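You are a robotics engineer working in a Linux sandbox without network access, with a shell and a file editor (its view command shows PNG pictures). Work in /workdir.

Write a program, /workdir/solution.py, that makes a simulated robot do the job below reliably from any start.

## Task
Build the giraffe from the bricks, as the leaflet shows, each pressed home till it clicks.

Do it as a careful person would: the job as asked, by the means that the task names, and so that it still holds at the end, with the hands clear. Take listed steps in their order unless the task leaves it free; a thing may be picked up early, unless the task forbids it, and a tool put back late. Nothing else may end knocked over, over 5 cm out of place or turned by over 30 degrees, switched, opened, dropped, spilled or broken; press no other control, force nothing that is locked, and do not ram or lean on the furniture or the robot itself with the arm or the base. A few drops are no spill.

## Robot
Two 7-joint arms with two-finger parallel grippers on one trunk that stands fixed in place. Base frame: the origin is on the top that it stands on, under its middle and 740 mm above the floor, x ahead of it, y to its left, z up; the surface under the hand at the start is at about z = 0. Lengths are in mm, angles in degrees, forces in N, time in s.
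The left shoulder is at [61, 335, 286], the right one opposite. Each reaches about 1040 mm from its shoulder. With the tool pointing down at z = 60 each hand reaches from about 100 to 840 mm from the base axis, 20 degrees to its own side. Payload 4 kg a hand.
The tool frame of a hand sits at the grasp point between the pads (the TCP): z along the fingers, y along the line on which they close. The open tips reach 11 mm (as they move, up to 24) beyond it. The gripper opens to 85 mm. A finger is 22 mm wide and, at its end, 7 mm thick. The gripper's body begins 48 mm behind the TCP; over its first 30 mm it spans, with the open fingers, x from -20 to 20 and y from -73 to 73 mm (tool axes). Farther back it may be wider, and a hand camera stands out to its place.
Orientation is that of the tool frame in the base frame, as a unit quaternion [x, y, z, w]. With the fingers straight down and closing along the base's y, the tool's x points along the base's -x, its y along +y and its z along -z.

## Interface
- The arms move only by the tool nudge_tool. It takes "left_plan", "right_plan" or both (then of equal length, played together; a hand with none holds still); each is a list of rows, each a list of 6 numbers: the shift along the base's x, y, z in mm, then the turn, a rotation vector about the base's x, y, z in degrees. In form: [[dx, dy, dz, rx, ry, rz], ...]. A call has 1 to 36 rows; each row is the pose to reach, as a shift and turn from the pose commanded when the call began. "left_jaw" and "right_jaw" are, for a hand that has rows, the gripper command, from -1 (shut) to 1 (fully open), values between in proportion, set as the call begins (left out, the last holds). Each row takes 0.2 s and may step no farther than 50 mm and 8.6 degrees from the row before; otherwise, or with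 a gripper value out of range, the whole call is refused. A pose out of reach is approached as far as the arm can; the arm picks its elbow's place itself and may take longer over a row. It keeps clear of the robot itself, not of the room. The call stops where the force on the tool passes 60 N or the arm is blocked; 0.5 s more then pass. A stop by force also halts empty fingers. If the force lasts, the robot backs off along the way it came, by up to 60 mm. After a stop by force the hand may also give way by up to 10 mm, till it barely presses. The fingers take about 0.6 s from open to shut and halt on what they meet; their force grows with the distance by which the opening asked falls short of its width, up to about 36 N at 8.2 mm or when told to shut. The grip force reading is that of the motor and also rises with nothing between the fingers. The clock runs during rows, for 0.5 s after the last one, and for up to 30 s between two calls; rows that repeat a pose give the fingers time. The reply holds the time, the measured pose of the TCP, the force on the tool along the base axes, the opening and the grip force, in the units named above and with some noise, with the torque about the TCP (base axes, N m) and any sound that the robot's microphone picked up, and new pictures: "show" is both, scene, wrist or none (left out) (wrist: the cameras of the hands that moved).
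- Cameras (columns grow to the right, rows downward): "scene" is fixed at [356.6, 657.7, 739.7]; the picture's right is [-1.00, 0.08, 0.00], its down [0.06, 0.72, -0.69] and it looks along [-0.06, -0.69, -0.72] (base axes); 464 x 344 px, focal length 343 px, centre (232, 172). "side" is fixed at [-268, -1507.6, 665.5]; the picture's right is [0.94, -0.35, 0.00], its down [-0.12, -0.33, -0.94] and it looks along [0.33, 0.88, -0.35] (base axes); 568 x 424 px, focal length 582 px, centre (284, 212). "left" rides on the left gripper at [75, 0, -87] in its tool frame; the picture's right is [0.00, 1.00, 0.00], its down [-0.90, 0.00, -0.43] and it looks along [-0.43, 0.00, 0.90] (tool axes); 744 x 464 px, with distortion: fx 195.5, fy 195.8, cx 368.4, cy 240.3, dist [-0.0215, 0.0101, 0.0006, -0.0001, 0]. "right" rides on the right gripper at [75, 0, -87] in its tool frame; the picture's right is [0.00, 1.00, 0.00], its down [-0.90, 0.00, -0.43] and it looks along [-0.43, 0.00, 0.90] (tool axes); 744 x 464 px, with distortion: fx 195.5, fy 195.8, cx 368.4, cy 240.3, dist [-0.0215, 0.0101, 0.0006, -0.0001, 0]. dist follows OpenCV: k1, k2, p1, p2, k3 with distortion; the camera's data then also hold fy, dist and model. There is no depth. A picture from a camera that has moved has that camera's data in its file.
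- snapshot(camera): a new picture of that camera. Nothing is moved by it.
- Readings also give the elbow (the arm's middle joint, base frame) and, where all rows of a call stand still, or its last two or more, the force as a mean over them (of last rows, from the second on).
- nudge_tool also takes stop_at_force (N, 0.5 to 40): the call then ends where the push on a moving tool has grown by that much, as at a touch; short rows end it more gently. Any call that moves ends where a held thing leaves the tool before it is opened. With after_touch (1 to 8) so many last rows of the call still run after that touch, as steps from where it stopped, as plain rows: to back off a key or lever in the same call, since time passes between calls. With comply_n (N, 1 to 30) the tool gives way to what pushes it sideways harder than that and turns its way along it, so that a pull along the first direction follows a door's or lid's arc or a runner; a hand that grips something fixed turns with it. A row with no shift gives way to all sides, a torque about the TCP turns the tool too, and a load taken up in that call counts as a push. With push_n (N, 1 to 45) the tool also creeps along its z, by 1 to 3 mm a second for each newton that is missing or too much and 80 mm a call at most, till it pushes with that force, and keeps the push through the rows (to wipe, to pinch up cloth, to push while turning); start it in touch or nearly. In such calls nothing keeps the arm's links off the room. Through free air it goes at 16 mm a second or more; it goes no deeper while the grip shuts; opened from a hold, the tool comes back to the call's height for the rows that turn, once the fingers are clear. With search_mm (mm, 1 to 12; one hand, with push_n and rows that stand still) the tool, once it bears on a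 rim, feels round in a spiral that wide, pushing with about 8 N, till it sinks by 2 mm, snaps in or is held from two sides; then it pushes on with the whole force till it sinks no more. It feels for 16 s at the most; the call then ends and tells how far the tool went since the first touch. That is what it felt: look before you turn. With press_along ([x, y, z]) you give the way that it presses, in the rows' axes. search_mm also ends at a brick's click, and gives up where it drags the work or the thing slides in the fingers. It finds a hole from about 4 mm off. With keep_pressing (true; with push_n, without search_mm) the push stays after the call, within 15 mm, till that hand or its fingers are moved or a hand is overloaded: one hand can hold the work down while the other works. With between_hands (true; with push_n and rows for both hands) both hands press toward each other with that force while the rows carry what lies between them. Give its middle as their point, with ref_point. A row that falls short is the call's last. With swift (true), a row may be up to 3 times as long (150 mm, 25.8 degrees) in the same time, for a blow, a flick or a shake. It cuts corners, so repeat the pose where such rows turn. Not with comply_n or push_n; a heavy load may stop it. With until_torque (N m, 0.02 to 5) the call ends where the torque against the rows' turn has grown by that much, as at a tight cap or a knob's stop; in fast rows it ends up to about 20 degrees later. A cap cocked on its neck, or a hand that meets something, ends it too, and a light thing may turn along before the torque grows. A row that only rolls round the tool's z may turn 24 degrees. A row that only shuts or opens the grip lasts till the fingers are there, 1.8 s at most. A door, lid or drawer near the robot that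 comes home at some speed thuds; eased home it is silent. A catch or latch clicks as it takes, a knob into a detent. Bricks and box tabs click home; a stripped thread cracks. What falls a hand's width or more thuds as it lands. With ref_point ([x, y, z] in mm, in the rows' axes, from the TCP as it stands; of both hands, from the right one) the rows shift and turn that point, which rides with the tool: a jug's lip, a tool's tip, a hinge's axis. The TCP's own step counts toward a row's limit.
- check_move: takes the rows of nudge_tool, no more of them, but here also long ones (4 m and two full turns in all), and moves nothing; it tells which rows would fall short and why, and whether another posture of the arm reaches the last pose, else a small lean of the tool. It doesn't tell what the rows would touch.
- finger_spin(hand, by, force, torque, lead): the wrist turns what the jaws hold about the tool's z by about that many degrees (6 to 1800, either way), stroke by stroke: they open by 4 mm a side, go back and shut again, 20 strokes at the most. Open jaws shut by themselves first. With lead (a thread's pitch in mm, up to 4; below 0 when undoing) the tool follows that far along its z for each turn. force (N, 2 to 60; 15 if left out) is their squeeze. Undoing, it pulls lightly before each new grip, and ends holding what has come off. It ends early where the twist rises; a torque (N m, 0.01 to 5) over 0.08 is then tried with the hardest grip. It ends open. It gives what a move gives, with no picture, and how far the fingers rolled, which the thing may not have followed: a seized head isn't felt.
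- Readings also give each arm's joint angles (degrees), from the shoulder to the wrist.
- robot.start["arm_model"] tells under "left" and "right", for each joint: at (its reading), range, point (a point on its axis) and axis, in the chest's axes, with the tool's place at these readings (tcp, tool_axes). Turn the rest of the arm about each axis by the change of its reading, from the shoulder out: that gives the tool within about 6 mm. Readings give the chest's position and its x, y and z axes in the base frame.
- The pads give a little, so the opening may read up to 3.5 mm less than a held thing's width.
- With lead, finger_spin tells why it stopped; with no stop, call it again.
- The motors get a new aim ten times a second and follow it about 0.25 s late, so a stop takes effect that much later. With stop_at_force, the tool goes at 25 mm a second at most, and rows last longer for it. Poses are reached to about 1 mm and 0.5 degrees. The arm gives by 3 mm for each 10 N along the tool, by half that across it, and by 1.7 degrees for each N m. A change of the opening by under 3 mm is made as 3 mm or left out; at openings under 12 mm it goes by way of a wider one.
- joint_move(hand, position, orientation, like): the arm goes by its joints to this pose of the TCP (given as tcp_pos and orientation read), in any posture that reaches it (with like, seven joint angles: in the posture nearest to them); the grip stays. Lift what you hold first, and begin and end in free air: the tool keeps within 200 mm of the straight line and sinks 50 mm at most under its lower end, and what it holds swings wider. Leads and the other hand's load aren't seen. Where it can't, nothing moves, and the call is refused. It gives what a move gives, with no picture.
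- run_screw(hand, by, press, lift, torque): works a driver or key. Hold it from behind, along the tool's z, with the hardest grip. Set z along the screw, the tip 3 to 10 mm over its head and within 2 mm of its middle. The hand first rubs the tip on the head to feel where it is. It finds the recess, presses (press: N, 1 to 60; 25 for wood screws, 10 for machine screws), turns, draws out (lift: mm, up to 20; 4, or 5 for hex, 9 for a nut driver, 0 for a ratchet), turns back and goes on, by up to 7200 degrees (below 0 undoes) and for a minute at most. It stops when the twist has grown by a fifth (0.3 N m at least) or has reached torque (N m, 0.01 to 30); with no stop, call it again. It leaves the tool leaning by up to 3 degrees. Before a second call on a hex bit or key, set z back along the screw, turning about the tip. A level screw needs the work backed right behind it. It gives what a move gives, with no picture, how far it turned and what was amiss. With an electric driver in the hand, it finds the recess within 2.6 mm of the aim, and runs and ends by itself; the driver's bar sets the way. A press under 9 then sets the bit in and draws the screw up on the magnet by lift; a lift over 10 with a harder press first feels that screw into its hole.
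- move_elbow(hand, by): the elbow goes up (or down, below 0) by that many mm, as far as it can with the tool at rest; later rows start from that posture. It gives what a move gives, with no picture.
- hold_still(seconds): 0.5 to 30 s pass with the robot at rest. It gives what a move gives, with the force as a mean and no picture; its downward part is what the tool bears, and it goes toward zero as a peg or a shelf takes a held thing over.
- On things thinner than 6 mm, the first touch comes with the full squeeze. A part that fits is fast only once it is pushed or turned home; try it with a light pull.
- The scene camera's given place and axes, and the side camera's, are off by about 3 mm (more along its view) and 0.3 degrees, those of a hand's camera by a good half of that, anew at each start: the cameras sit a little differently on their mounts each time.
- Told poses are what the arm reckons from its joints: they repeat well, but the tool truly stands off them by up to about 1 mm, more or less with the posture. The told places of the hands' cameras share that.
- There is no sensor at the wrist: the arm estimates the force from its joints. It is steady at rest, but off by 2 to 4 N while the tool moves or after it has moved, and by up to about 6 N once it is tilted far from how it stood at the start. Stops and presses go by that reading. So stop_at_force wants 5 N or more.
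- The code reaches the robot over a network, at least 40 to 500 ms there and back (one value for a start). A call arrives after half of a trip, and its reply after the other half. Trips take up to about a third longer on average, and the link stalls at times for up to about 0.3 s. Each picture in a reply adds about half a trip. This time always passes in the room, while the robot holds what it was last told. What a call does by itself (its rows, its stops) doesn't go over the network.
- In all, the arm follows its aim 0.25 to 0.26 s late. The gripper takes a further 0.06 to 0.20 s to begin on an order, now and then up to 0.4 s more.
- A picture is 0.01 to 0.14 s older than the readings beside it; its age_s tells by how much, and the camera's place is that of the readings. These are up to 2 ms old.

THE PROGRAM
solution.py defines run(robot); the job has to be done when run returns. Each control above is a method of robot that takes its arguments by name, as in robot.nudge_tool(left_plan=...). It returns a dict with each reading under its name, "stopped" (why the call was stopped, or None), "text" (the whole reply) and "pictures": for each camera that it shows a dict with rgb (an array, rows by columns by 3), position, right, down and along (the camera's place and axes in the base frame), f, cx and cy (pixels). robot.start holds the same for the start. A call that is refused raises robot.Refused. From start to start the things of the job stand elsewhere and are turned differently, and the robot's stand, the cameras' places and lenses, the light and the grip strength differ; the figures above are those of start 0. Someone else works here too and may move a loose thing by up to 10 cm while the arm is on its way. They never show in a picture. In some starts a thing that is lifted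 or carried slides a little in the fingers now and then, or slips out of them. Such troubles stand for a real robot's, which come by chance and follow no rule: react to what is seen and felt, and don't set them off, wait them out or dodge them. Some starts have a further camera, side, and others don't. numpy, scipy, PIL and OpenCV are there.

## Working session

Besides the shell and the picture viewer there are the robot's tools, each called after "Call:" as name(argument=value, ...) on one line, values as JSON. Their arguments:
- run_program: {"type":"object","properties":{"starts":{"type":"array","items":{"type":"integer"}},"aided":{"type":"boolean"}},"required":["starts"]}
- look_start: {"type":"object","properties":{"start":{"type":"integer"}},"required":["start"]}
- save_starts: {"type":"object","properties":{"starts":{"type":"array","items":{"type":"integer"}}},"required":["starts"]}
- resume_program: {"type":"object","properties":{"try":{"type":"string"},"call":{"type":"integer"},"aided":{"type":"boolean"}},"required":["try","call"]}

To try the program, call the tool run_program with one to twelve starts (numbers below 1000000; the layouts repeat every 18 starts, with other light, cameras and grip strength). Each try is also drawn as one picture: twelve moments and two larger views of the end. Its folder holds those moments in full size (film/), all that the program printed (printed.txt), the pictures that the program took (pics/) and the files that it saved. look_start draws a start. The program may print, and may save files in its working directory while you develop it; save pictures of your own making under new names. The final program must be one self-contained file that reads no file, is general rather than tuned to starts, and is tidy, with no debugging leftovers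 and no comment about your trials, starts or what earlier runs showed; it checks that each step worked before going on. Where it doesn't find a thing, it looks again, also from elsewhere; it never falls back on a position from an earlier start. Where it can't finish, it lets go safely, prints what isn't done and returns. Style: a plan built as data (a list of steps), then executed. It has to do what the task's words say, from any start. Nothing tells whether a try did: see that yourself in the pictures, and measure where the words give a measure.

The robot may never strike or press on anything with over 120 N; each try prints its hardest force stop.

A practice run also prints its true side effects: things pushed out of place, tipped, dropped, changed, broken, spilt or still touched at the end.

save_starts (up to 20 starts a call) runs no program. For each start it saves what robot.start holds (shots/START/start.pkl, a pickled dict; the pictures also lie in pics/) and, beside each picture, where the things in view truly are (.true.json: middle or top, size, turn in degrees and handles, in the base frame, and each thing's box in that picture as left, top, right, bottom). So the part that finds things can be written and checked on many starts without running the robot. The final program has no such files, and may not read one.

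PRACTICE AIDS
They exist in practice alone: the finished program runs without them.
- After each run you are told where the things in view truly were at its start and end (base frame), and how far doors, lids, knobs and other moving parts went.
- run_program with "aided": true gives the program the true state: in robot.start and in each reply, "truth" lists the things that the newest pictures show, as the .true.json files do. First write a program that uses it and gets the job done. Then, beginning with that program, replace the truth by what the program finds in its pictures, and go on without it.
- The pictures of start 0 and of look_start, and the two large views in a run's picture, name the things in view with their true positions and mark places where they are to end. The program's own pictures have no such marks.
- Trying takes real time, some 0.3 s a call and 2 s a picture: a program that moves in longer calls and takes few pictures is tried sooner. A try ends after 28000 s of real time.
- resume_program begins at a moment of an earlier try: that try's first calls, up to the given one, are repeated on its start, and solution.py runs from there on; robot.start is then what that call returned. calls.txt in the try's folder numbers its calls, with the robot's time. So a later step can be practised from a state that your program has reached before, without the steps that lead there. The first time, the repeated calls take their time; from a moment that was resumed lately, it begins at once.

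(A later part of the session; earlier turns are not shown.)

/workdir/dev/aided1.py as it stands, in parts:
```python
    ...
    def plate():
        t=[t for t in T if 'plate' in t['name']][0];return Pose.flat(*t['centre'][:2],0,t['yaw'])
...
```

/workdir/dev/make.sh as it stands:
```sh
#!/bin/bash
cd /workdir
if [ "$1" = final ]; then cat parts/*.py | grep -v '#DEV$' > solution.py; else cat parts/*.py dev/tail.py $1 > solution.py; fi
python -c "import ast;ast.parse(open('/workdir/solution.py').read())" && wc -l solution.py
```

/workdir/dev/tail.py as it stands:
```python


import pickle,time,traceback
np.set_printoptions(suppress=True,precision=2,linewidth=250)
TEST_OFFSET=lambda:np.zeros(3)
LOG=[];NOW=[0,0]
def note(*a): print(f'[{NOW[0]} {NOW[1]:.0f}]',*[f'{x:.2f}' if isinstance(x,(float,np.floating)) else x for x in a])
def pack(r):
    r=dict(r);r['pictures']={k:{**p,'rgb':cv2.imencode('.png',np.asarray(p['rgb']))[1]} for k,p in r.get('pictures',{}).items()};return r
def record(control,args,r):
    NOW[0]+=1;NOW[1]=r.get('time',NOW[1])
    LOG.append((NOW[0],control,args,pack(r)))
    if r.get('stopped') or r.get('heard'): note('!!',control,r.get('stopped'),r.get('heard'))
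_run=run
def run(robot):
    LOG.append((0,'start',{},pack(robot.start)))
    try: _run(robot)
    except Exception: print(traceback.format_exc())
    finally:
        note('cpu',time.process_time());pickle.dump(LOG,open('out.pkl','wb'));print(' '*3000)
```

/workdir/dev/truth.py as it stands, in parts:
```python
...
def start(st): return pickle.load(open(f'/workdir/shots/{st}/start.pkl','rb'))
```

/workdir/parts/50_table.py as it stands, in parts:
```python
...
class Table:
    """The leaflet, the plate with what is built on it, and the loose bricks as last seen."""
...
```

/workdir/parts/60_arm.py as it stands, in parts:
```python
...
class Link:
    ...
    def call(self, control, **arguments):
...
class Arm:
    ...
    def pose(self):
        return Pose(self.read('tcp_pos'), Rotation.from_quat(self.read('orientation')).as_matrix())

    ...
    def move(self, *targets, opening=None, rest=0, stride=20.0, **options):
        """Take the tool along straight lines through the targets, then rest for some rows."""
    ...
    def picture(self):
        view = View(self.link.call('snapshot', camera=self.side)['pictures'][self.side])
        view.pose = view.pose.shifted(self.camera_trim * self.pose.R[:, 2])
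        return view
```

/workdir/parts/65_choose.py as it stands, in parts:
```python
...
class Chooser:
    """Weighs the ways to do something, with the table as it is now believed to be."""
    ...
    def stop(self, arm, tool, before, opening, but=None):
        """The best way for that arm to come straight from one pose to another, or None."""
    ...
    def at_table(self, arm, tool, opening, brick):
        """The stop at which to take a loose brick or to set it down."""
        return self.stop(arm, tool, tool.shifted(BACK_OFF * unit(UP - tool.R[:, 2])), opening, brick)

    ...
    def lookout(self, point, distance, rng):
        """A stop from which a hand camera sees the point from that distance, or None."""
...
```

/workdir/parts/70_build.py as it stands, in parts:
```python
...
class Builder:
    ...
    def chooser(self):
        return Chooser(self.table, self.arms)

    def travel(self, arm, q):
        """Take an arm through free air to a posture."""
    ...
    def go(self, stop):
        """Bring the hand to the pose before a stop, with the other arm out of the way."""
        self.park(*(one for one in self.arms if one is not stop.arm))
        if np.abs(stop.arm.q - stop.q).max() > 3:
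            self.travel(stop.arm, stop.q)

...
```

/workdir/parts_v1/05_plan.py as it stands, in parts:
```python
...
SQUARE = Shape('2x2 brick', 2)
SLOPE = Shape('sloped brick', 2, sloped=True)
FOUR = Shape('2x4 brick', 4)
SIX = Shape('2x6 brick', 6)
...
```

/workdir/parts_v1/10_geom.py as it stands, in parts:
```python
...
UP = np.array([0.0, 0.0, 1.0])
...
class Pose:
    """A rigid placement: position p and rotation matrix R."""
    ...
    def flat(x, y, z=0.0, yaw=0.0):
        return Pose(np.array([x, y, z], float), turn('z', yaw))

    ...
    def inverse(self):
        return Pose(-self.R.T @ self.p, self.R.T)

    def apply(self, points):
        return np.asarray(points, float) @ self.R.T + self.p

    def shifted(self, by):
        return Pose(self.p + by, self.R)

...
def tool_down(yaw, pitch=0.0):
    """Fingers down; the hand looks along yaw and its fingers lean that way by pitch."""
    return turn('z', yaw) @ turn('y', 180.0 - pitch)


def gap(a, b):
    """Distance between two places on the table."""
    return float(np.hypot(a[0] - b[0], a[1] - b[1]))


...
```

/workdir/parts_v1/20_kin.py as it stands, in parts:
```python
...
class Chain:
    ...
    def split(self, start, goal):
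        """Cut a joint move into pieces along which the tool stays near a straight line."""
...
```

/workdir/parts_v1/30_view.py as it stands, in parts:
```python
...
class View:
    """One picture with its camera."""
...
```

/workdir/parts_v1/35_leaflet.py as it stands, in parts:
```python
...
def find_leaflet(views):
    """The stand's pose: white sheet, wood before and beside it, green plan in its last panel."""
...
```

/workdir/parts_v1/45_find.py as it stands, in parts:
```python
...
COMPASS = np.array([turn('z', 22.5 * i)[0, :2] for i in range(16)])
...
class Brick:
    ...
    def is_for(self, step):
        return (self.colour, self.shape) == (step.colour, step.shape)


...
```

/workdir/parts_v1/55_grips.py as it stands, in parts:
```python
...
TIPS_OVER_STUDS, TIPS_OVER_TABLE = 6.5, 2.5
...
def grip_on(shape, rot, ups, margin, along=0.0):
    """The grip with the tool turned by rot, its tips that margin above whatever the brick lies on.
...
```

View /workdir/view/a.png

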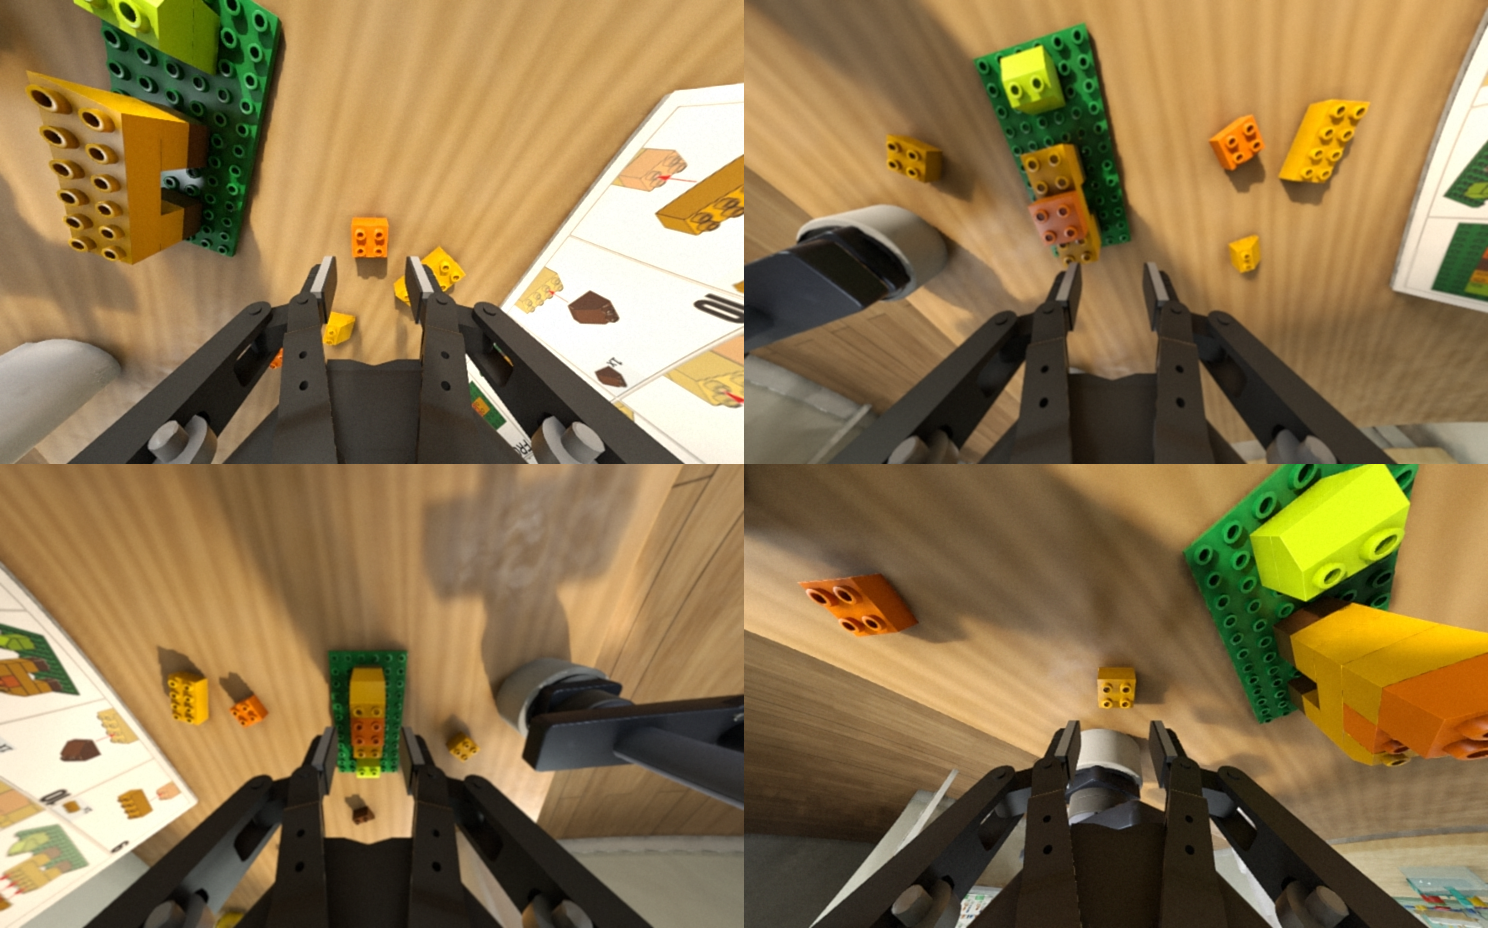

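```bash
cd /workdir; cat dev/truth.py | head -30; cat > dev/x_data.py <<'E'

def from_truth(t):
    n=t['name']
    if 'brick' not in n: return None
    col='lime' if 'light green' in n else n.split()[0]
    sh=SLOPE if 'sloped' in n else SIX if 'six' in n else FOUR if 'four' in n else SQUARE
    return Brick(col,sh,Pose.flat(*t['centre'][:2],t['foot_top_z'][0],t['yaw']),1.0,100.0)
def _run(robot):
    b=Builder(robot);T=robot.start['truth'];rng=np.random.default_rng(int(sum(t['centre'][0] for t in T)))
    views={n:View(p) for n,p in robot.start['pictures'].items()}
    b.table=tb=Table(find_leaflet(list(views.values())),[a.chain.foot for a in b.arms])
    pl=[t for t in T if 'plate' in t['name']][0];tb.plate=Pose.flat(*pl['centre'][:2],0,pl['yaw'])
    tb.bricks=[x for x in map(from_truth,T) if x]
    for arm in b.arms:
        n=0
        for brick in [tb.bricks[i] for i in rng.permutation(len(tb.bricks))]:
            if n==2: break
            if brick.score<1 or (n==0 and brick.shape is SQUARE and brick.colour=='yellow'): continue
            ch=b.chooser();ways=[]
            for side in (0,180):
                grip=grip_on(brick.shape,tool_down(side),[UP],TIPS_OVER_STUDS)
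                for spin in brick.shape.same_turns:
                    s=ch.at_table(arm,brick.pose@Pose.flat(0,0,0,spin)@grip.tool,46,brick)
                    if s: ways.append((s.cost+np.abs(s.q-arm.q).max()/70,s))
            if not ways: continue
            s=min(ways,key=lambda w:w[0])[1]
            spot=tb.plate.apply([rng.uniform(-110,110),rng.uniform(-60,60),rng.uniform(70,170)])
            ds=[ch.stop(arm,t,t,46) for t in [Pose(spot,tool_down(y,rng.uniform(-20,10))) for y in range(0,360,45)]]
            ds=[d for d in ds if d]
            if not ds: continue
            n+=1
            try:
                b.go(s);arm.move(s.before,opening=46,rest=2);r=b.link.call('snapshot',camera=arm.side)
                now=[x for x in map(from_truth,r['truth']) if x and x.is_for(brick) and gap(x.pose.p,brick.pose.p)<4]
                if not now: brick.score=0.5;continue
                arm.move(s.tool,stride=15);arm.move(s.tool,opening=0,rest=2);arm.move(s.before)
                tb.bricks.remove(brick)
                d=min(ds,key=lambda d:np.abs(d.q-arm.q).max());b.travel(arm,d.q);note('inhand',brick.colour,brick.shape.name);arm.picture()
                way=np.r_[COMPASS[rng.integers(16)],0]*rng.uniform(0,40)
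                arm.move(arm.aim.shifted(way),opening=85,stride=20,rest=2)
                T2=b.link.call('snapshot',camera=arm.side)['truth']
                c=[t for t in T2 if from_truth(t) and from_truth(t).is_for(brick) and all(gap(t['centre'],o.pose.p)>4 for o in tb.bricks)]
                note('dropped',brick.colour,brick.shape.name,spot,[(t['centre'],t['tilt'],t['foot_top_z'],'inplate',tb.plate.inverse().apply(t['centre'])[:2].round()) for t in c])
                if c:
                    nb=from_truth(c[0]);nb.score=0.5;tb.bricks.append(nb)
                    st=Chooser(tb,b.arms).lookout(np.array(c[0]['centre']),200,rng)
                    if st and st.arm is arm: b.go(st);arm.picture()
            except Trouble as e: note('trouble',e);arm.move(arm.aim.shifted(30*UP),opening=85)
E
dev/make.sh dev/x_data.py
```

```text
import json,glob,numpy as np,pickle
def truth(st):
    T={}
    for f in glob.glob(f'/workdir/shots/{st}/pics/*.true.json'):
        for t in json.load(open(f))['things']:
            T[(t['name'],tuple(t['centre']))]=t
    return list(T.values())
def start(st): return pickle.load(open(f'/workdir/shots/{st}/start.pkl','rb'))
1988 solution.py
```

Call:
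run_program(starts=[20,21,22,23,24,25], aided=true)

```text
start 20: the program ran to its end; ended at 72 s after 33 calls; force stops 0; side effects: none; picture: runs/012_start20/film.png
truly, at the start (base frame, mm): green base plate middle [229.0, -5.0, 5.0], turned 81.0 degrees; brown two-by-two brick middle [337.0, 104.0, 12.0], turned -117.0 degrees; brown two-by-two brick middle [322.0, 397.0, 12.0], turned 6.0 degrees; light green two-by-two brick middle [239.0, 240.0, 12.0], turned 3.0 degrees; yellow two-by-two brick middle [273.0, -165.0, 12.0], turned 40.0 degrees; yellow two-by-two brick middle [401.0, 47.0, 12.0], turned -4.0 degrees; light green two-by-two sloped brick middle [344.0, -125.0, 12.0], turned 57.0 degrees; yellow two-by-six brick middle [106.0, 177.0, 12.0], turned -162.0 degrees; yellow two-by-two sloped brick middle [148.0, -166.0, 12.0], turned -88.0 degrees; orange two-by-two brick middle [120.0, -228.0, 12.0], turned 89.0 degrees; yellow two-by-two brick middle [213.0, 368.0, 12.0], turned -147.0 degrees; orange two-by-two brick middle [404.0, -164.0, 12.0], turned -99.0 degrees; yellow two-by-two brick middle [214.0, -271.0, 12.0], turned -98.0 degrees; orange two-by-two brick middle [84.0, 60.0, 12.0], turned 11.0 degrees; yellow two-by-four brick middle [298.0, -247.0, 12.0], turned -56.0 degrees; brown two-by-two sloped brick middle [278.0, 136.0, 12.0], turned -115.0 degrees
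truly, at the end (base frame, mm):

start 21: the program ran to its end; ended at 81 s after 53 calls; force stops 0; side effects: none; picture: runs/012_start21/film.png
truly, at the start (base frame, mm): green base plate middle [252.0, 42.0, 5.0], turned 92.0 degrees; brown two-by-two brick middle [57.0, 85.0, 12.0], turned 19.0 degrees; brown two-by-two brick middle [174.0, 199.0, 12.0], turned 163.0 degrees; light green two-by-two brick middle [427.0, 269.0, 12.0], turned 30.0 degrees; yellow two-by-two brick middle [149.0, 74.0, 12.0], turned -178.0 degrees; yellow two-by-two brick middle [183.0, 418.0, 12.0], turned 179.0 degrees; light green two-by-two sloped brick middle [132.0, -268.0, 12.0], turned 135.0 degrees; yellow two-by-six brick middle [368.0, 87.0, 12.0], turned -43.0 degrees; yellow two-by-two sloped brick middle [335.0, 186.0, 12.0], turned -101.0 degrees; orange two-by-two brick middle [305.0, -115.0, 12.0], turned 125.0 degrees; yellow two-by-two brick middle [245.0, 373.0, 12.0], turned -167.0 degrees; orange two-by-two brick middle [263.0, -219.0, 12.0], turned -118.0 degrees; yellow two-by-two brick middle [469.0, -237.0, 12.0], turned 32.0 degrees; orange two-by-two brick middle [325.0, 403.0, 12.0], turned 127.0 degrees; yellow two-by-four brick middle [213.0, -156.0, 12.0], turned -175.0 degrees; brown two-by-two sloped brick middle [359.0, -44.0, 12.0], turned 120.0 degrees
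truly, at the end (base frame, mm): green base plate middle [252.0, 42.0, 5.0], turned 92.0 degrees; brown two-by-two brick middle [57.0, 85.0, 12.0], turned 19.0 degrees; brown two-by-two brick middle [174.0, 199.0, 12.0], turned 163.0 degrees; light green two-by-two brick middle [258.0, -64.0, 21.0], turned -55.0 degrees; yellow two-by-two brick middle [149.0, 74.0, 12.0], turned -178.0 degrees; yellow two-by-two brick middle [183.0, 418.0, 12.0], turned 179.0 degrees; light green two-by-two sloped brick middle [132.0, -268.0, 12.0], turned 135.0 degrees; yellow two-by-six brick middle [281.0, 87.0, 22.0], turned -44.0 degrees; yellow two-by-two sloped brick middle [335.0, 186.0, 12.0], turned -101.0 degrees; orange two-by-two brick middle [183.0, 25.0, 15.0], turned 139.0 degrees; yellow two-by-two brick middle [245.0, 373.0, 12.0], turned -167.0 degrees; orange two-by-two brick middle [263.0, -219.0, 12.0], turned -118.0 degrees; yellow two-by-two brick middle [469.0, -237.0, 12.0], turned 32.0 degrees; orange two-by-two brick middle [325.0, 403.0, 12.0], turned 127.0 degrees; yellow two-by-four brick middle [213.0, -156.0, 12.0], turned -175.0 degrees; brown two-by-two sloped brick middle [217.0, 111.0, 26.0], turned 12.0 degrees

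start 22: the program ran to its end; ended at 75 s after 49 calls; force stops 0; side effects: none; picture: runs/012_start22/film.png
truly, at the start (base frame, mm): green base plate middle [278.0, 102.0, 5.0], turned 90.0 degrees; brown two-by-two brick middle [421.0, 253.0, 12.0], turned 25.0 degrees; brown two-by-two brick middle [250.0, 253.0, 12.0], turned 86.0 degrees; light green two-by-two brick middle [375.0, 322.0, 12.0], turned -4.0 degrees; yellow two-by-two brick middle [168.0, 107.0, 12.0], turned 102.0 degrees; yellow two-by-two brick middle [288.0, 373.0, 12.0], turned -96.0 degrees; light green two-by-two sloped brick middle [144.0, -10.0, 12.0], turned -173.0 degrees; yellow two-by-six brick middle [420.0, 39.0, 12.0], turned 100.0 degrees; yellow two-by-two sloped brick middle [103.0, 47.0, 12.0], turned 149.0 degrees; orange two-by-two brick middle [307.0, -136.0, 12.0], turned -32.0 degrees; yellow two-by-two brick middle [92.0, 243.0, 12.0], turned -112.0 degrees; orange two-by-two brick middle [383.0, -327.0, 12.0], turned 7.0 degrees; yellow two-by-two brick middle [251.0, -250.0, 12.0], turned 88.0 degrees; orange two-by-two brick middle [274.0, 545.0, 12.0], turned -113.0 degrees; yellow two-by-four brick middle [424.0, -127.0, 12.0], turned -87.0 degrees; brown two-by-two sloped brick middle [571.0, 352.0, 12.0], turned 149.0 degrees
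truly, at the end (base frame, mm): green base plate middle [277.0, 103.0, 5.0], turned 91.0 degrees; brown two-by-two brick middle [260.0, 65.0, 22.0], turned -179.0 degrees; brown two-by-two brick middle [250.0, 253.0, 12.0], turned 86.0 degrees; light green two-by-two brick middle [375.0, 322.0, 12.0], turned -4.0 degrees; yellow two-by-two brick middle [168.0, 107.0, 12.0], turned 102.0 degrees; yellow two-by-two brick middle [288.0, 373.0, 12.0], turned -96.0 degrees; light green two-by-two sloped brick middle [144.0, -10.0, 12.0], turned -173.0 degrees; yellow two-by-six brick middle [420.0, 39.0, 12.0], turned 100.0 degrees; yellow two-by-two sloped brick middle [103.0, 47.0, 12.0], turned 149.0 degrees; orange two-by-two brick middle [290.0, -82.0, 16.0], turned 19.0 degrees; yellow two-by-two brick middle [92.0, 243.0, 12.0], turned -112.0 degrees; orange two-by-two brick middle [383.0, -327.0, 12.0], turned 7.0 degrees; yellow two-by-two brick middle [251.0, -250.0, 12.0], turned 88.0 degrees; orange two-by-two brick middle [335.0, 141.0, 18.0], turned 132.0 degrees; yellow two-by-four brick middle [223.0, 144.0, 20.0], turned -57.0 degrees; brown two-by-two sloped brick middle [571.0, 352.0, 12.0], turned 149.0 degrees

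start 23: the program ran to its end; ended at 70 s after 47 calls; force stops 0; side effects: none; picture: runs/012_start23/film.png
truly, at the start (base frame, mm): green base plate middle [215.0, -176.0, 5.0], turned 93.0 degrees; brown two-by-two brick middle [439.0, 125.0, 12.0], turned -145.0 degrees; brown two-by-two brick middle [346.0, 128.0, 12.0], turned -16.0 degrees; light green two-by-two brick middle [317.0, -13.0, 12.0], turned -60.0 degrees; yellow two-by-two brick middle [350.0, 47.0, 12.0], turned 54.0 degrees; yellow two-by-two brick middle [377.0, -158.0, 12.0], turned -154.0 degrees; light green two-by-two sloped brick middle [332.0, -488.0, 12.0], turned 15.0 degrees; yellow two-by-six brick middle [426.0, 22.0, 12.0], turned -88.0 degrees; yellow two-by-two sloped brick middle [374.0, -90.0, 12.0], turned 97.0 degrees; orange two-by-two brick middle [245.0, -339.0, 12.0], turned -60.0 degrees; yellow two-by-two brick middle [198.0, 106.0, 12.0], turned -91.0 degrees; orange two-by-two brick middle [326.0, -389.0, 12.0], turned -69.0 degrees; yellow two-by-two brick middle [125.0, -259.0, 12.0], turned 30.0 degrees; orange two-by-two brick middle [134.0, -34.0, 12.0], turned 178.0 degrees; yellow two-by-four brick middle [391.0, -285.0, 12.0], turned -56.0 degrees; brown two-by-two sloped brick middle [288.0, 139.0, 12.0], turned -128.0 degrees
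truly, at the end (base frame, mm): green base plate middle [215.0, -176.0, 5.0], turned 93.0 degrees; brown two-by-two brick middle [439.0, 125.0, 12.0], turned -145.0 degrees; brown two-by-two brick middle [156.0, -101.0, 17.0], turned 7.0 degrees; light green two-by-two brick middle [318.0, -12.0, 12.0], turned -58.0 degrees; yellow two-by-two brick middle [350.0, 47.0, 12.0], turned 54.0 degrees; yellow two-by-two brick middle [181.0, -154.0, 22.0], turned -88.0 degrees; light green two-by-two sloped brick middle [332.0, -488.0, 12.0], turned 15.0 degrees; yellow two-by-six brick middle [426.0, 22.0, 12.0], turned -88.0 degrees; yellow two-by-two sloped brick middle [374.0, -90.0, 12.0], turned 97.0 degrees; orange two-by-two brick middle [245.0, -339.0, 12.0], turned -60.0 degrees; yellow two-by-two brick middle [273.0, -39.0, 12.0], turned 72.0 degrees; orange two-by-two brick middle [308.0, -330.0, 12.0], turned -32.0 degrees; yellow two-by-two brick middle [125.0, -259.0, 12.0], turned 30.0 degrees; orange two-by-two brick middle [134.0, -34.0, 12.0], turned 178.0 degrees; yellow two-by-four brick middle [391.0, -285.0, 12.0], turned -56.0 degrees; brown two-by-two sloped brick middle [288.0, 139.0, 12.0], turned -128.0 degrees

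start 24: the program ran to its end; ended at 74 s after 45 calls; force stops 0; side effects: none; picture: runs/012_start24/film.png
truly, at the start (base frame, mm): green base plate middle [137.0, -88.0, 5.0], turned 72.0 degrees; brown two-by-two brick middle [382.0, -57.0, 12.0], turned 152.0 degrees; brown two-by-two brick middle [209.0, 315.0, 12.0], turned 171.0 degrees; light green two-by-two brick middle [32.0, 89.0, 12.0], turned 120.0 degrees; yellow two-by-two brick middle [308.0, 74.0, 12.0], turned 154.0 degrees; yellow two-by-two brick middle [203.0, 127.0, 12.0], turned 147.0 degrees; light green two-by-two sloped brick middle [211.0, 63.0, 12.0], turned 81.0 degrees; yellow two-by-six brick middle [331.0, 246.0, 12.0], turned -98.0 degrees; yellow two-by-two sloped brick middle [257.0, -32.0, 12.0], turned 152.0 degrees; orange two-by-two brick middle [396.0, -165.0, 12.0], turned -110.0 degrees; yellow two-by-two brick middle [242.0, 407.0, 12.0], turned -57.0 degrees; orange two-by-two brick middle [197.0, -395.0, 12.0], turned 164.0 degrees; yellow two-by-two brick middle [285.0, 136.0, 12.0], turned -89.0 degrees; orange two-by-two brick middle [443.0, 23.0, 12.0], turned 70.0 degrees; yellow two-by-four brick middle [299.0, -313.0, 12.0], turned 155.0 degrees; brown two-by-two sloped brick middle [20.0, 257.0, 12.0], turned -88.0 degrees
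truly, at the end (base frame, mm): green base plate middle [137.0, -88.0, 5.0], turned 72.0 degrees; brown two-by-two brick middle [47.0, -130.0, 15.0], turned -161.0 degrees; brown two-by-two brick middle [209.0, 315.0, 12.0], turned 171.0 degrees; light green two-by-two brick middle [32.0, 89.0, 12.0], turned 120.0 degrees; yellow two-by-two brick middle [308.0, 74.0, 12.0], turned 154.0 degrees; yellow two-by-two brick middle [203.0, 127.0, 12.0], turned 147.0 degrees; light green two-by-two sloped brick middle [12.0, -125.0, 6.0], turned 5.0 degrees; yellow two-by-six brick middle [331.0, 246.0, 12.0], turned -98.0 degrees; yellow two-by-two sloped brick middle [335.0, -49.0, 12.0], turned 155.0 degrees; orange two-by-two brick middle [116.0, -99.0, 22.0], turned -102.0 degrees; yellow two-by-two brick middle [242.0, 407.0, 12.0], turned -57.0 degrees; orange two-by-two brick middle [197.0, -395.0, 12.0], turned 164.0 degrees; yellow two-by-two brick middle [285.0, 136.0, 12.0], turned -89.0 degrees; orange two-by-two brick middle [443.0, 23.0, 12.0], turned 70.0 degrees; yellow two-by-four brick middle [299.0, -313.0, 12.0], turned 155.0 degrees; brown two-by-two sloped brick middle [20.0, 257.0, 12.0], turned -88.0 degrees

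start 25: the program ran to its end; ended at 75 s after 53 calls; force stops 0; side effects: none; picture: runs/012_start25/film.png
truly, at the start (base frame, mm): green base plate middle [237.0, -120.0, 5.0], turned 88.0 degrees; brown two-by-two brick middle [378.0, 154.0, 12.0], turned 74.0 degrees; brown two-by-two brick middle [236.0, 199.0, 12.0], turned 24.0 degrees; light green two-by-two brick middle [405.0, 225.0, 12.0], turned 104.0 degrees; yellow two-by-two brick middle [119.0, -117.0, 12.0], turned -172.0 degrees; yellow two-by-two brick middle [109.0, 17.0, 12.0], turned 69.0 degrees; light green two-by-two sloped brick middle [232.0, 27.0, 12.0], turned -77.0 degrees; yellow two-by-six brick middle [181.0, 387.0, 12.0], turned -165.0 degrees; yellow two-by-two sloped brick middle [448.0, 126.0, 12.0], turned 72.0 degrees; orange two-by-two brick middle [362.0, -160.0, 12.0], turned 106.0 degrees; yellow two-by-two brick middle [226.0, 118.0, 12.0], turned -47.0 degrees; orange two-by-two brick middle [397.0, -248.0, 12.0], turned 59.0 degrees; yellow two-by-two brick middle [45.0, -211.0, 12.0], turned -120.0 degrees; orange two-by-two brick middle [416.0, -85.0, 12.0], turned -89.0 degrees; yellow two-by-four brick middle [237.0, -328.0, 12.0], turned -31.0 degrees; brown two-by-two sloped brick middle [134.0, 146.0, 12.0], turned -166.0 degrees
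truly, at the end (base frame, mm): green base plate middle [237.0, -121.0, 5.0], turned 88.0 degrees; brown two-by-two brick middle [378.0, 154.0, 12.0], turned 74.0 degrees; brown two-by-two brick middle [204.0, -81.0, 22.0], turned 58.0 degrees; light green two-by-two brick middle [405.0, 225.0, 12.0], turned 104.0 degrees; yellow two-by-two brick middle [119.0, -117.0, 12.0], turned -172.0 degrees; yellow two-by-two brick middle [109.0, 17.0, 12.0], turned 69.0 degrees; light green two-by-two sloped brick middle [232.0, 27.0, 12.0], turned -77.0 degrees; yellow two-by-six brick middle [181.0, 387.0, 12.0], turned -165.0 degrees; yellow two-by-two sloped brick middle [448.0, 126.0, 12.0], turned 72.0 degrees; orange two-by-two brick middle [280.0, -3.0, 15.0], turned 122.0 degrees; yellow two-by-two brick middle [226.0, 118.0, 12.0], turned -47.0 degrees; orange two-by-two brick middle [251.0, -211.0, 22.0], turned 45.0 degrees; yellow two-by-two brick middle [45.0, -211.0, 12.0], turned -120.0 degrees; orange two-by-two brick middle [341.0, -165.0, 12.0], turned -22.0 degrees; yellow two-by-four brick middle [237.0, -328.0, 12.0], turned -31.0 degrees; brown two-by-two sloped brick middle [134.0, 146.0, 12.0], turned -166.0 degrees
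```

```bash
cd /workdir; cat runs/012_*/printed.txt | grep -v inhand | cut -c1-190 | grep -v "^ *$"
```

```text
[12 27] dropped yellow sloped brick [180.97  17.7  105.2 ] [([185.0, 85.0, 11.0], 168, [-4.0, 25.0], 'inplate', array([82., 58.]))]
[23 51] !! nudge_tool None thud
[24 51] dropped yellow 2x2 brick [238.27  77.06 155.2 ] []
[33 71] cpu 2.04
[12 20] dropped lime 2x2 brick [238.45 -66.34  84.85] [([258.0, -64.0, 21.0], 90, [0.0, 41.0], 'inplate', array([-106.,   -2.]))]
[24 39] dropped brown sloped brick [216.33  91.19 125.52] [([217.0, 111.0, 26.0], 90, [11.0, 42.0], 'inplate', array([70., 33.]))]
[39 64] dropped yellow 2x6 brick [285.28  81.81  72.77] [([281.0, 87.0, 22.0], 0, [11.0, 34.0], 'inplate', array([ 44., -31.]))]
[51 79] dropped orange 2x2 brick [207.05  12.88 106.49] [([183.0, 25.0, 15.0], 13, [0.0, 30.0], 'inplate', array([-15.,  70.]))]
[53 80] cpu 2.76
[9 19] !! joint_move stopped (left hand): the held thing left the tool; the commanded pose is now the measured one None
[9 19] trouble stopped (left hand): the held thing left the tool; the commanded pose is now the measured one
[19 33] !! nudge_tool None thud
[20 33] dropped brown 2x2 brick [321.46  57.86 137.77] [([278.0, 66.0, 26.0], 117, [7.0, 46.0], 'inplate', array([-36.,   0.]))]
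[35 57] dropped yellow 2x4 brick [233.07 131.74  82.46] [([223.0, 144.0, 20.0], 16, [0.0, 40.0], 'inplate', array([42., 55.]))]
[47 73] dropped orange 2x2 brick [270.01  -2.27 117.54] [([290.0, -82.0, 16.0], 90, [0.0, 32.0], 'inplate', array([-184.,  -12.])), ([335.0, 141.0, 18.0], 18, [0.0, 35.0], 'inplate', array([
[49 75] cpu 2.63
[11 20] !! nudge_tool None thud
[12 20] dropped brown 2x2 brick [189.79 -84.14 160.67] [([156.0, -101.0, 17.0], 22, [0.0, 33.0], 'inplate', array([78., 55.]))]
[23 35] !! nudge_tool None thud
[24 35] dropped yellow 2x2 brick [ 248.97 -103.41  143.97] [([273.0, -39.0, 12.0], 180, [0.0, 23.0], 'inplate', array([134., -65.]))]
[36 56] !! joint_move stopped (right hand): the held thing left the tool; the commanded pose is now the measured one None
[36 56] trouble stopped (right hand): the held thing left the tool; the commanded pose is now the measured one
[47 70] dropped yellow 2x2 brick [ 173.96 -153.99  103.61] [([181.0, -154.0, 22.0], 0, [11.0, 34.0], 'inplate', array([24., 33.]))]
[47 70] cpu 2.67
[12 20] dropped orange 2x2 brick [135.69 -74.53 130.2 ] [([116.0, -99.0, 22.0], 1, [10.0, 34.0], 'inplate', array([-17.,  17.]))]
[23 39] !! nudge_tool None thud
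[24 39] dropped lime sloped brick [ 78.23 -99.63 165.75] [([14.0, -126.0, 6.0], 140, [-13.0, 26.0], 'inplate', array([-74., 105.]))]
[41 69] !! nudge_tool None thud
[42 69] dropped brown 2x2 brick [  67.59 -113.03  148.1 ] [([47.0, -130.0, 15.0], 163, [-1.0, 31.0], 'inplate', array([-68.,  73.]))]
[45 74] cpu 2.51
[11 18] !! nudge_tool None thud
[12 18] dropped orange 2x2 brick [ 241.2  -216.6   124.79] [([251.0, -210.0, 22.0], 0, [11.0, 34.0], 'inplate', array([-89., -17.]))]
[23 32] !! nudge_tool None thud
[24 32] dropped orange 2x2 brick [ 279.58 -184.35  144.3 ] [([325.0, -159.0, 17.0], 128, [-3.0, 37.0], 'inplate', array([-36., -89.]))]
[39 57] dropped orange 2x2 brick [275.11 -13.59  75.53] [([280.0, -3.0, 15.0], 12, [0.0, 29.0], 'inplate', array([118., -39.])), ([341.0, -165.0, 12.0], 180, [0.0, 23.0], 'inplate', array([ 
[50 73] !! nudge_tool None thud
[51 73] dropped brown 2x2 brick [199.92 -77.04 145.33] [([204.0, -81.0, 22.0], 0, [11.0, 34.0], 'inplate', array([38., 34.]))]
[53 75] cpu 2.75
```

```bash
cd /workdir; ls; wc -l parts/*.py; cat parts/00_head.py parts/05_plan.py parts/10_geom.py parts/30_view.py
```

```text
dev
parts
parts_v1
pics
runs
shots
solution.py
start0
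view
   16 parts/00_head.py
   70 parts/05_plan.py
   84 parts/10_geom.py
  186 parts/20_kin.py
  102 parts/30_view.py
   46 parts/35_leaflet.py
  190 parts/40_model.py
  169 parts/45_find.py
   59 parts/47_plate.py
  166 parts/50_table.py
   55 parts/55_grips.py
  106 parts/60_arm.py
  163 parts/65_choose.py
  508 parts/70_build.py
 1920 total
"""Build the leaflet's giraffe on the base plate.

The job is the list PLAN. For each brick in it the robot looks, picks the brick up, lines it up
with the studs by the hand camera, presses it home and checks the seat.
Lengths are in mm, angles in degrees, forces in N.
"""
import itertools
from collections import Counter
from contextlib import suppress
from dataclasses import dataclass, replace
from functools import cached_property, lru_cache

import cv2
import numpy as np
from scipy.spatial.transform import Rotation

# ---------------------------------------------------------------------------------------------
# The plan
# ---------------------------------------------------------------------------------------------

STUD_PITCH, STUD_HEIGHT, BRICK_HEIGHT, PLATE_HEIGHT = 16.0, 4.3, 19.2, 6.4


@dataclass(frozen=True)
class Shape:
    name: str
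    length: int                 # studs along its x
    width: int = 2
    height: float = BRICK_HEIGHT
    sloped: bool = False        # the slope runs down toward +x

    @property
    def size(self):
        return np.array([self.length * STUD_PITCH - 0.2, self.width * STUD_PITCH - 0.2, self.height])

    @property
    def same_turns(self):
        """Turns about z that leave the shape as it is."""
        return (0,) if self.sloped else (0, 90, 180, 270) if self.length == self.width else (0, 180)


SQUARE = Shape('2x2 brick', 2)
SLOPE = Shape('sloped brick', 2, sloped=True)
FOUR = Shape('2x4 brick', 4)
SIX = Shape('2x6 brick', 6)
PLATE = Shape('base plate', 12, 6, PLATE_HEIGHT)


@dataclass(frozen=True)
class Step:
    """One brick on the plate's two middle rows. The plate's x points the way the giraffe looks."""
    panel: int
    colour: str
    shape: Shape
    along: int          # its middle, in studs from the plate's middle
    level: int
    yaw: int = 0
    hold_at: int = 0    # where to hold and press it, in studs from its own middle

    def __str__(self):
        return f'leaflet step {self.panel}, {self.colour} {self.shape.name}'

    @property
    def seat(self):
        return Pose.flat(self.along * STUD_PITCH, 0, PLATE_HEIGHT + self.level * BRICK_HEIGHT, self.yaw)


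PLAN = [
    Step(2, 'brown', SQUARE, along=-4, level=0),
    Step(2, 'brown', SQUARE, along=0, level=0),
    Step(2, 'lime', SQUARE, along=4, level=0),
    Step(3, 'yellow', SQUARE, along=-4, level=1),
    Step(3, 'yellow', SQUARE, along=0, level=1),
    Step(3, 'lime', SLOPE, along=4, level=1),
    Step(4, 'yellow', SIX, along=-2, level=2),
    Step(5, 'orange', SQUARE, along=-2, level=3),
    Step(5, 'yellow', SLOPE, along=-4, level=3, yaw=180),
    Step(5, 'yellow', SQUARE, along=0, level=3),
    Step(6, 'orange', SQUARE, along=0, level=4),
    Step(7, 'yellow', SQUARE, along=0, level=5),
    Step(8, 'orange', SQUARE, along=0, level=6),
    Step(9, 'yellow', FOUR, along=1, level=7, hold_at=-1),
    Step(10, 'brown', SLOPE, along=0, level=8),
]


# ---------------------------------------------------------------------------------------------
# Geometry
# ---------------------------------------------------------------------------------------------

UP = np.array([0.0, 0.0, 1.0])


def unit(v):
    v = np.asarray(v, float)
    return v / np.maximum(np.linalg.norm(v, axis=-1, keepdims=True), 1e-9)


def turn(axis, degrees):
    """Rotation matrix about the x, y or z axis."""
    return Rotation.from_euler(axis, degrees, degrees=True).as_matrix()


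def rotvec(matrix):
    return Rotation.from_matrix(matrix).as_rotvec(degrees=True)


@dataclass(frozen=True, eq=False)
class Pose:
    """A rigid placement: position p and rotation matrix R."""
    p: np.ndarray
    R: np.ndarray

    @staticmethod
    def flat(x, y, z=0.0, yaw=0.0):
        return Pose(np.array([x, y, z], float), turn('z', yaw))

    def __matmul__(self, other):
        return Pose(self.p + self.R @ other.p, self.R @ other.R)

    def inverse(self):
        return Pose(-self.R.T @ self.p, self.R.T)

    def apply(self, points):
        return np.asarray(points, float) @ self.R.T + self.p

    def shifted(self, by):
        return Pose(self.p + by, self.R)

    def towards(self, other, share):
        step = Rotation.from_rotvec(share * rotvec(other.R @ self.R.T), degrees=True).as_matrix()
        return Pose(self.p + share * (other.p - self.p), step @ self.R)

    @property
    def yaw(self):
        return float(np.degrees(np.arctan2(self.R[1, 0], self.R[0, 0])))


def tool_down(yaw, pitch=0.0):
    """Fingers down; the hand looks along yaw and its fingers lean that way by pitch."""
    return turn('z', yaw) @ turn('y', 180.0 - pitch)


def gap(a, b):
    """Distance between two places on the table."""
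    return float(np.hypot(a[0] - b[0], a[1] - b[1]))


@dataclass(eq=False)
class Box:
    pose: Pose
    half: np.ndarray

    def distance(self, points):
        over = np.abs((points - self.pose.p) @ self.pose.R) - self.half
        return np.linalg.norm(np.maximum(over, 0), axis=-1) + np.minimum(over.max(-1), 0)


@dataclass(eq=False)
class Capsule:
    a: np.ndarray
    b: np.ndarray
    radius: float

    def distance(self, points):
        axis, offset = np.subtract(self.b, self.a), points - self.a
        share = np.clip((offset * axis).sum(-1) / (axis * axis).sum(-1), 0, 1)
        return np.linalg.norm(offset - share[..., None] * axis, axis=-1) - self.radius


# ---------------------------------------------------------------------------------------------
# Pictures
# ---------------------------------------------------------------------------------------------

def ramp(x, low, high):
    return np.clip((x - low) / (high - low), 0, 1)


def sample(image, pixels):
    """Bilinear values of an image at pixel places of any shape; zero outside."""
    flat = np.asarray(pixels, np.float32).reshape(-1, 2)
    count = len(flat)
    grid = np.resize(flat, (count // 512 + 1, 512, 2))
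    values = cv2.remap(image, grid, None, cv2.INTER_LINEAR, borderMode=cv2.BORDER_CONSTANT)
    return values.reshape(-1, *image.shape[2:])[:count].reshape(pixels.shape[:-1] + image.shape[2:])


class View:
    """One picture with its camera."""

    def __init__(self, picture):
        self.rgb = np.asarray(picture['rgb'], np.float32)
        axes = np.array([picture['right'], picture['down'], picture['along']]).T
        self.pose = Pose(np.array(picture['position'], float),
                         Rotation.from_matrix(axes).as_matrix())
        self.focal = np.array([picture['f'], picture.get('fy', picture['f'])])
        self.centre = np.array([picture['cx'], picture['cy']]) - 0.5
        self.dist = np.array(picture.get('dist', np.zeros(5)), float)
        self.size = np.array(self.rgb.shape[1::-1])

    def project(self, points):
        local = (points - self.pose.p) @ self.pose.R
        depth = np.maximum(local[..., 2], 1e-3)
        x, y = np.clip(local[..., 0] / depth, -4, 4), np.clip(local[..., 1] / depth, -4, 4)
        k1, k2, p1, p2, k3 = self.dist
        r2 = x * x + y * y
        radial = 1 + r2 * (k1 + r2 * (k2 + r2 * k3))
        bent = np.stack([x * radial + 2 * p1 * x * y + p2 * (r2 + 2 * x * x),
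                         y * radial + 2 * p2 * x * y + p1 * (r2 + 2 * y * y)], -1)
        return bent * self.focal + self.centre

    def meet(self, pixels, height):
        """Where the rays of these pixels meet the level plane at that height."""
        bent = (np.asarray(pixels, float).reshape(-1, 1, 2) - self.centre) / self.focal
        straight = cv2.undistortPoints(bent, np.eye(3), self.dist)[:, 0]
        rays = np.c_[straight, np.ones(len(straight))] @ self.pose.R.T
        return self.pose.p + rays * (height - self.pose.p[2]) / np.minimum(rays[:, 2:], -1e-3)

    @cached_property
    def colours(self):
        """For each colour, how well each pixel fits it (0 to 1), judged against the table's wood."""
        red, green, blue = cv2.split(np.log(cv2.GaussianBlur(self.rgb, (0, 0), 0.8) + 6))
        warm, deep = red - green, green - blue
        wood = (warm > 0.08) & (warm < 0.5) & (deep > 0.15) & (deep < 0.9) & (red > 4.2) & (red < 5.54)
        wood = wood if wood.any() else ~wood
        warm, deep, light = (plane - np.median(plane[wood]) for plane in (warm, deep, red))
        rust = cv2.GaussianBlur(warm - 0.42 * deep, (0, 0), 0.8)
        lime = ramp(-warm, 0.12, 0.25) * ramp(deep + 0.4 * warm, 0.1, 0.35)
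        return {
            'yellow': ramp(deep, 0.25, 0.6) * ramp(warm, -0.2, -0.08) * ramp(-warm, -0.38, -0.26)
            * ramp(light, -1.0, -0.7),
            'orange': ramp(warm, 0.26, 0.38) * ramp(deep, 0.25, 0.6) * ramp(light, -0.85, -0.55),
            'brown': ramp(rust, 0.05, 0.13) * ramp(-light, 0.1, 0.4) * ramp(-deep, -0.9, -0.6)
            * ramp(deep, -0.4, -0.25),
            'lime': lime,
            'green': ramp(-warm, 0.35, 0.55) * (1 - lime),
            'paper': ramp(-deep, 0.15, 0.27) * ramp(light, -0.5, -0.2) * ramp(warm, -0.5, -0.35),
            'wood': ramp(-np.abs(rust), -0.12, -0.06) * ramp(-np.abs(deep), -0.25, -0.15)
            * ramp(light, -1.2, -0.9)}

    @cached_property
    def slopes(self):
        """The colour picture's derivatives along its columns and rows: 2 x 3 planes."""
        smooth = cv2.GaussianBlur(self.rgb, (0, 0), 0.6)
        return [cv2.Scharr(smooth, cv2.CV_32F, *order, scale=1 / 32) for order in ((1, 0), (0, 1))]

    @cached_property
    def grain(self):
        """The direction of edges as (cos, sin) of the doubled angle, long where they are clear."""
        dx, dy = self.slopes
        xx, yy, xy = (dx * dx).sum(2), (dy * dy).sum(2), (dx * dy).sum(2)
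        floor = (2.0 + 0.02 * cv2.GaussianBlur(self.rgb.max(2), (0, 0), 2)) ** 2
        scale = floor + cv2.GaussianBlur(xx + yy, (0, 0), 1.2) / 2 + (xx + yy) / 2
        return cv2.GaussianBlur(np.dstack([(xx - yy) / scale, 2 * xy / scale]), (0, 0), 0.6)


def search(score, best, stages):
    """Climb to the best parameters on ever finer grids; a stage is (steps, steps to each side)."""
    for steps, counts in stages:
        grid = np.array(list(itertools.product(*(range(-n, n + 1) for n in counts))))
        tried = best + grid * steps
        scores = score(tried)
        best = tried[scores.argmax()]
    return best, float(scores.max())


def spread_flat(points, params):
    """The points, turned about z and shifted along the table by each row (x, y, yaw)."""
    rots = Rotation.from_euler('z', params[:, 2], degrees=True).as_matrix()
    return points @ rots.transpose(0, 2, 1) + (params * [1, 1, 0])[:, None]
```

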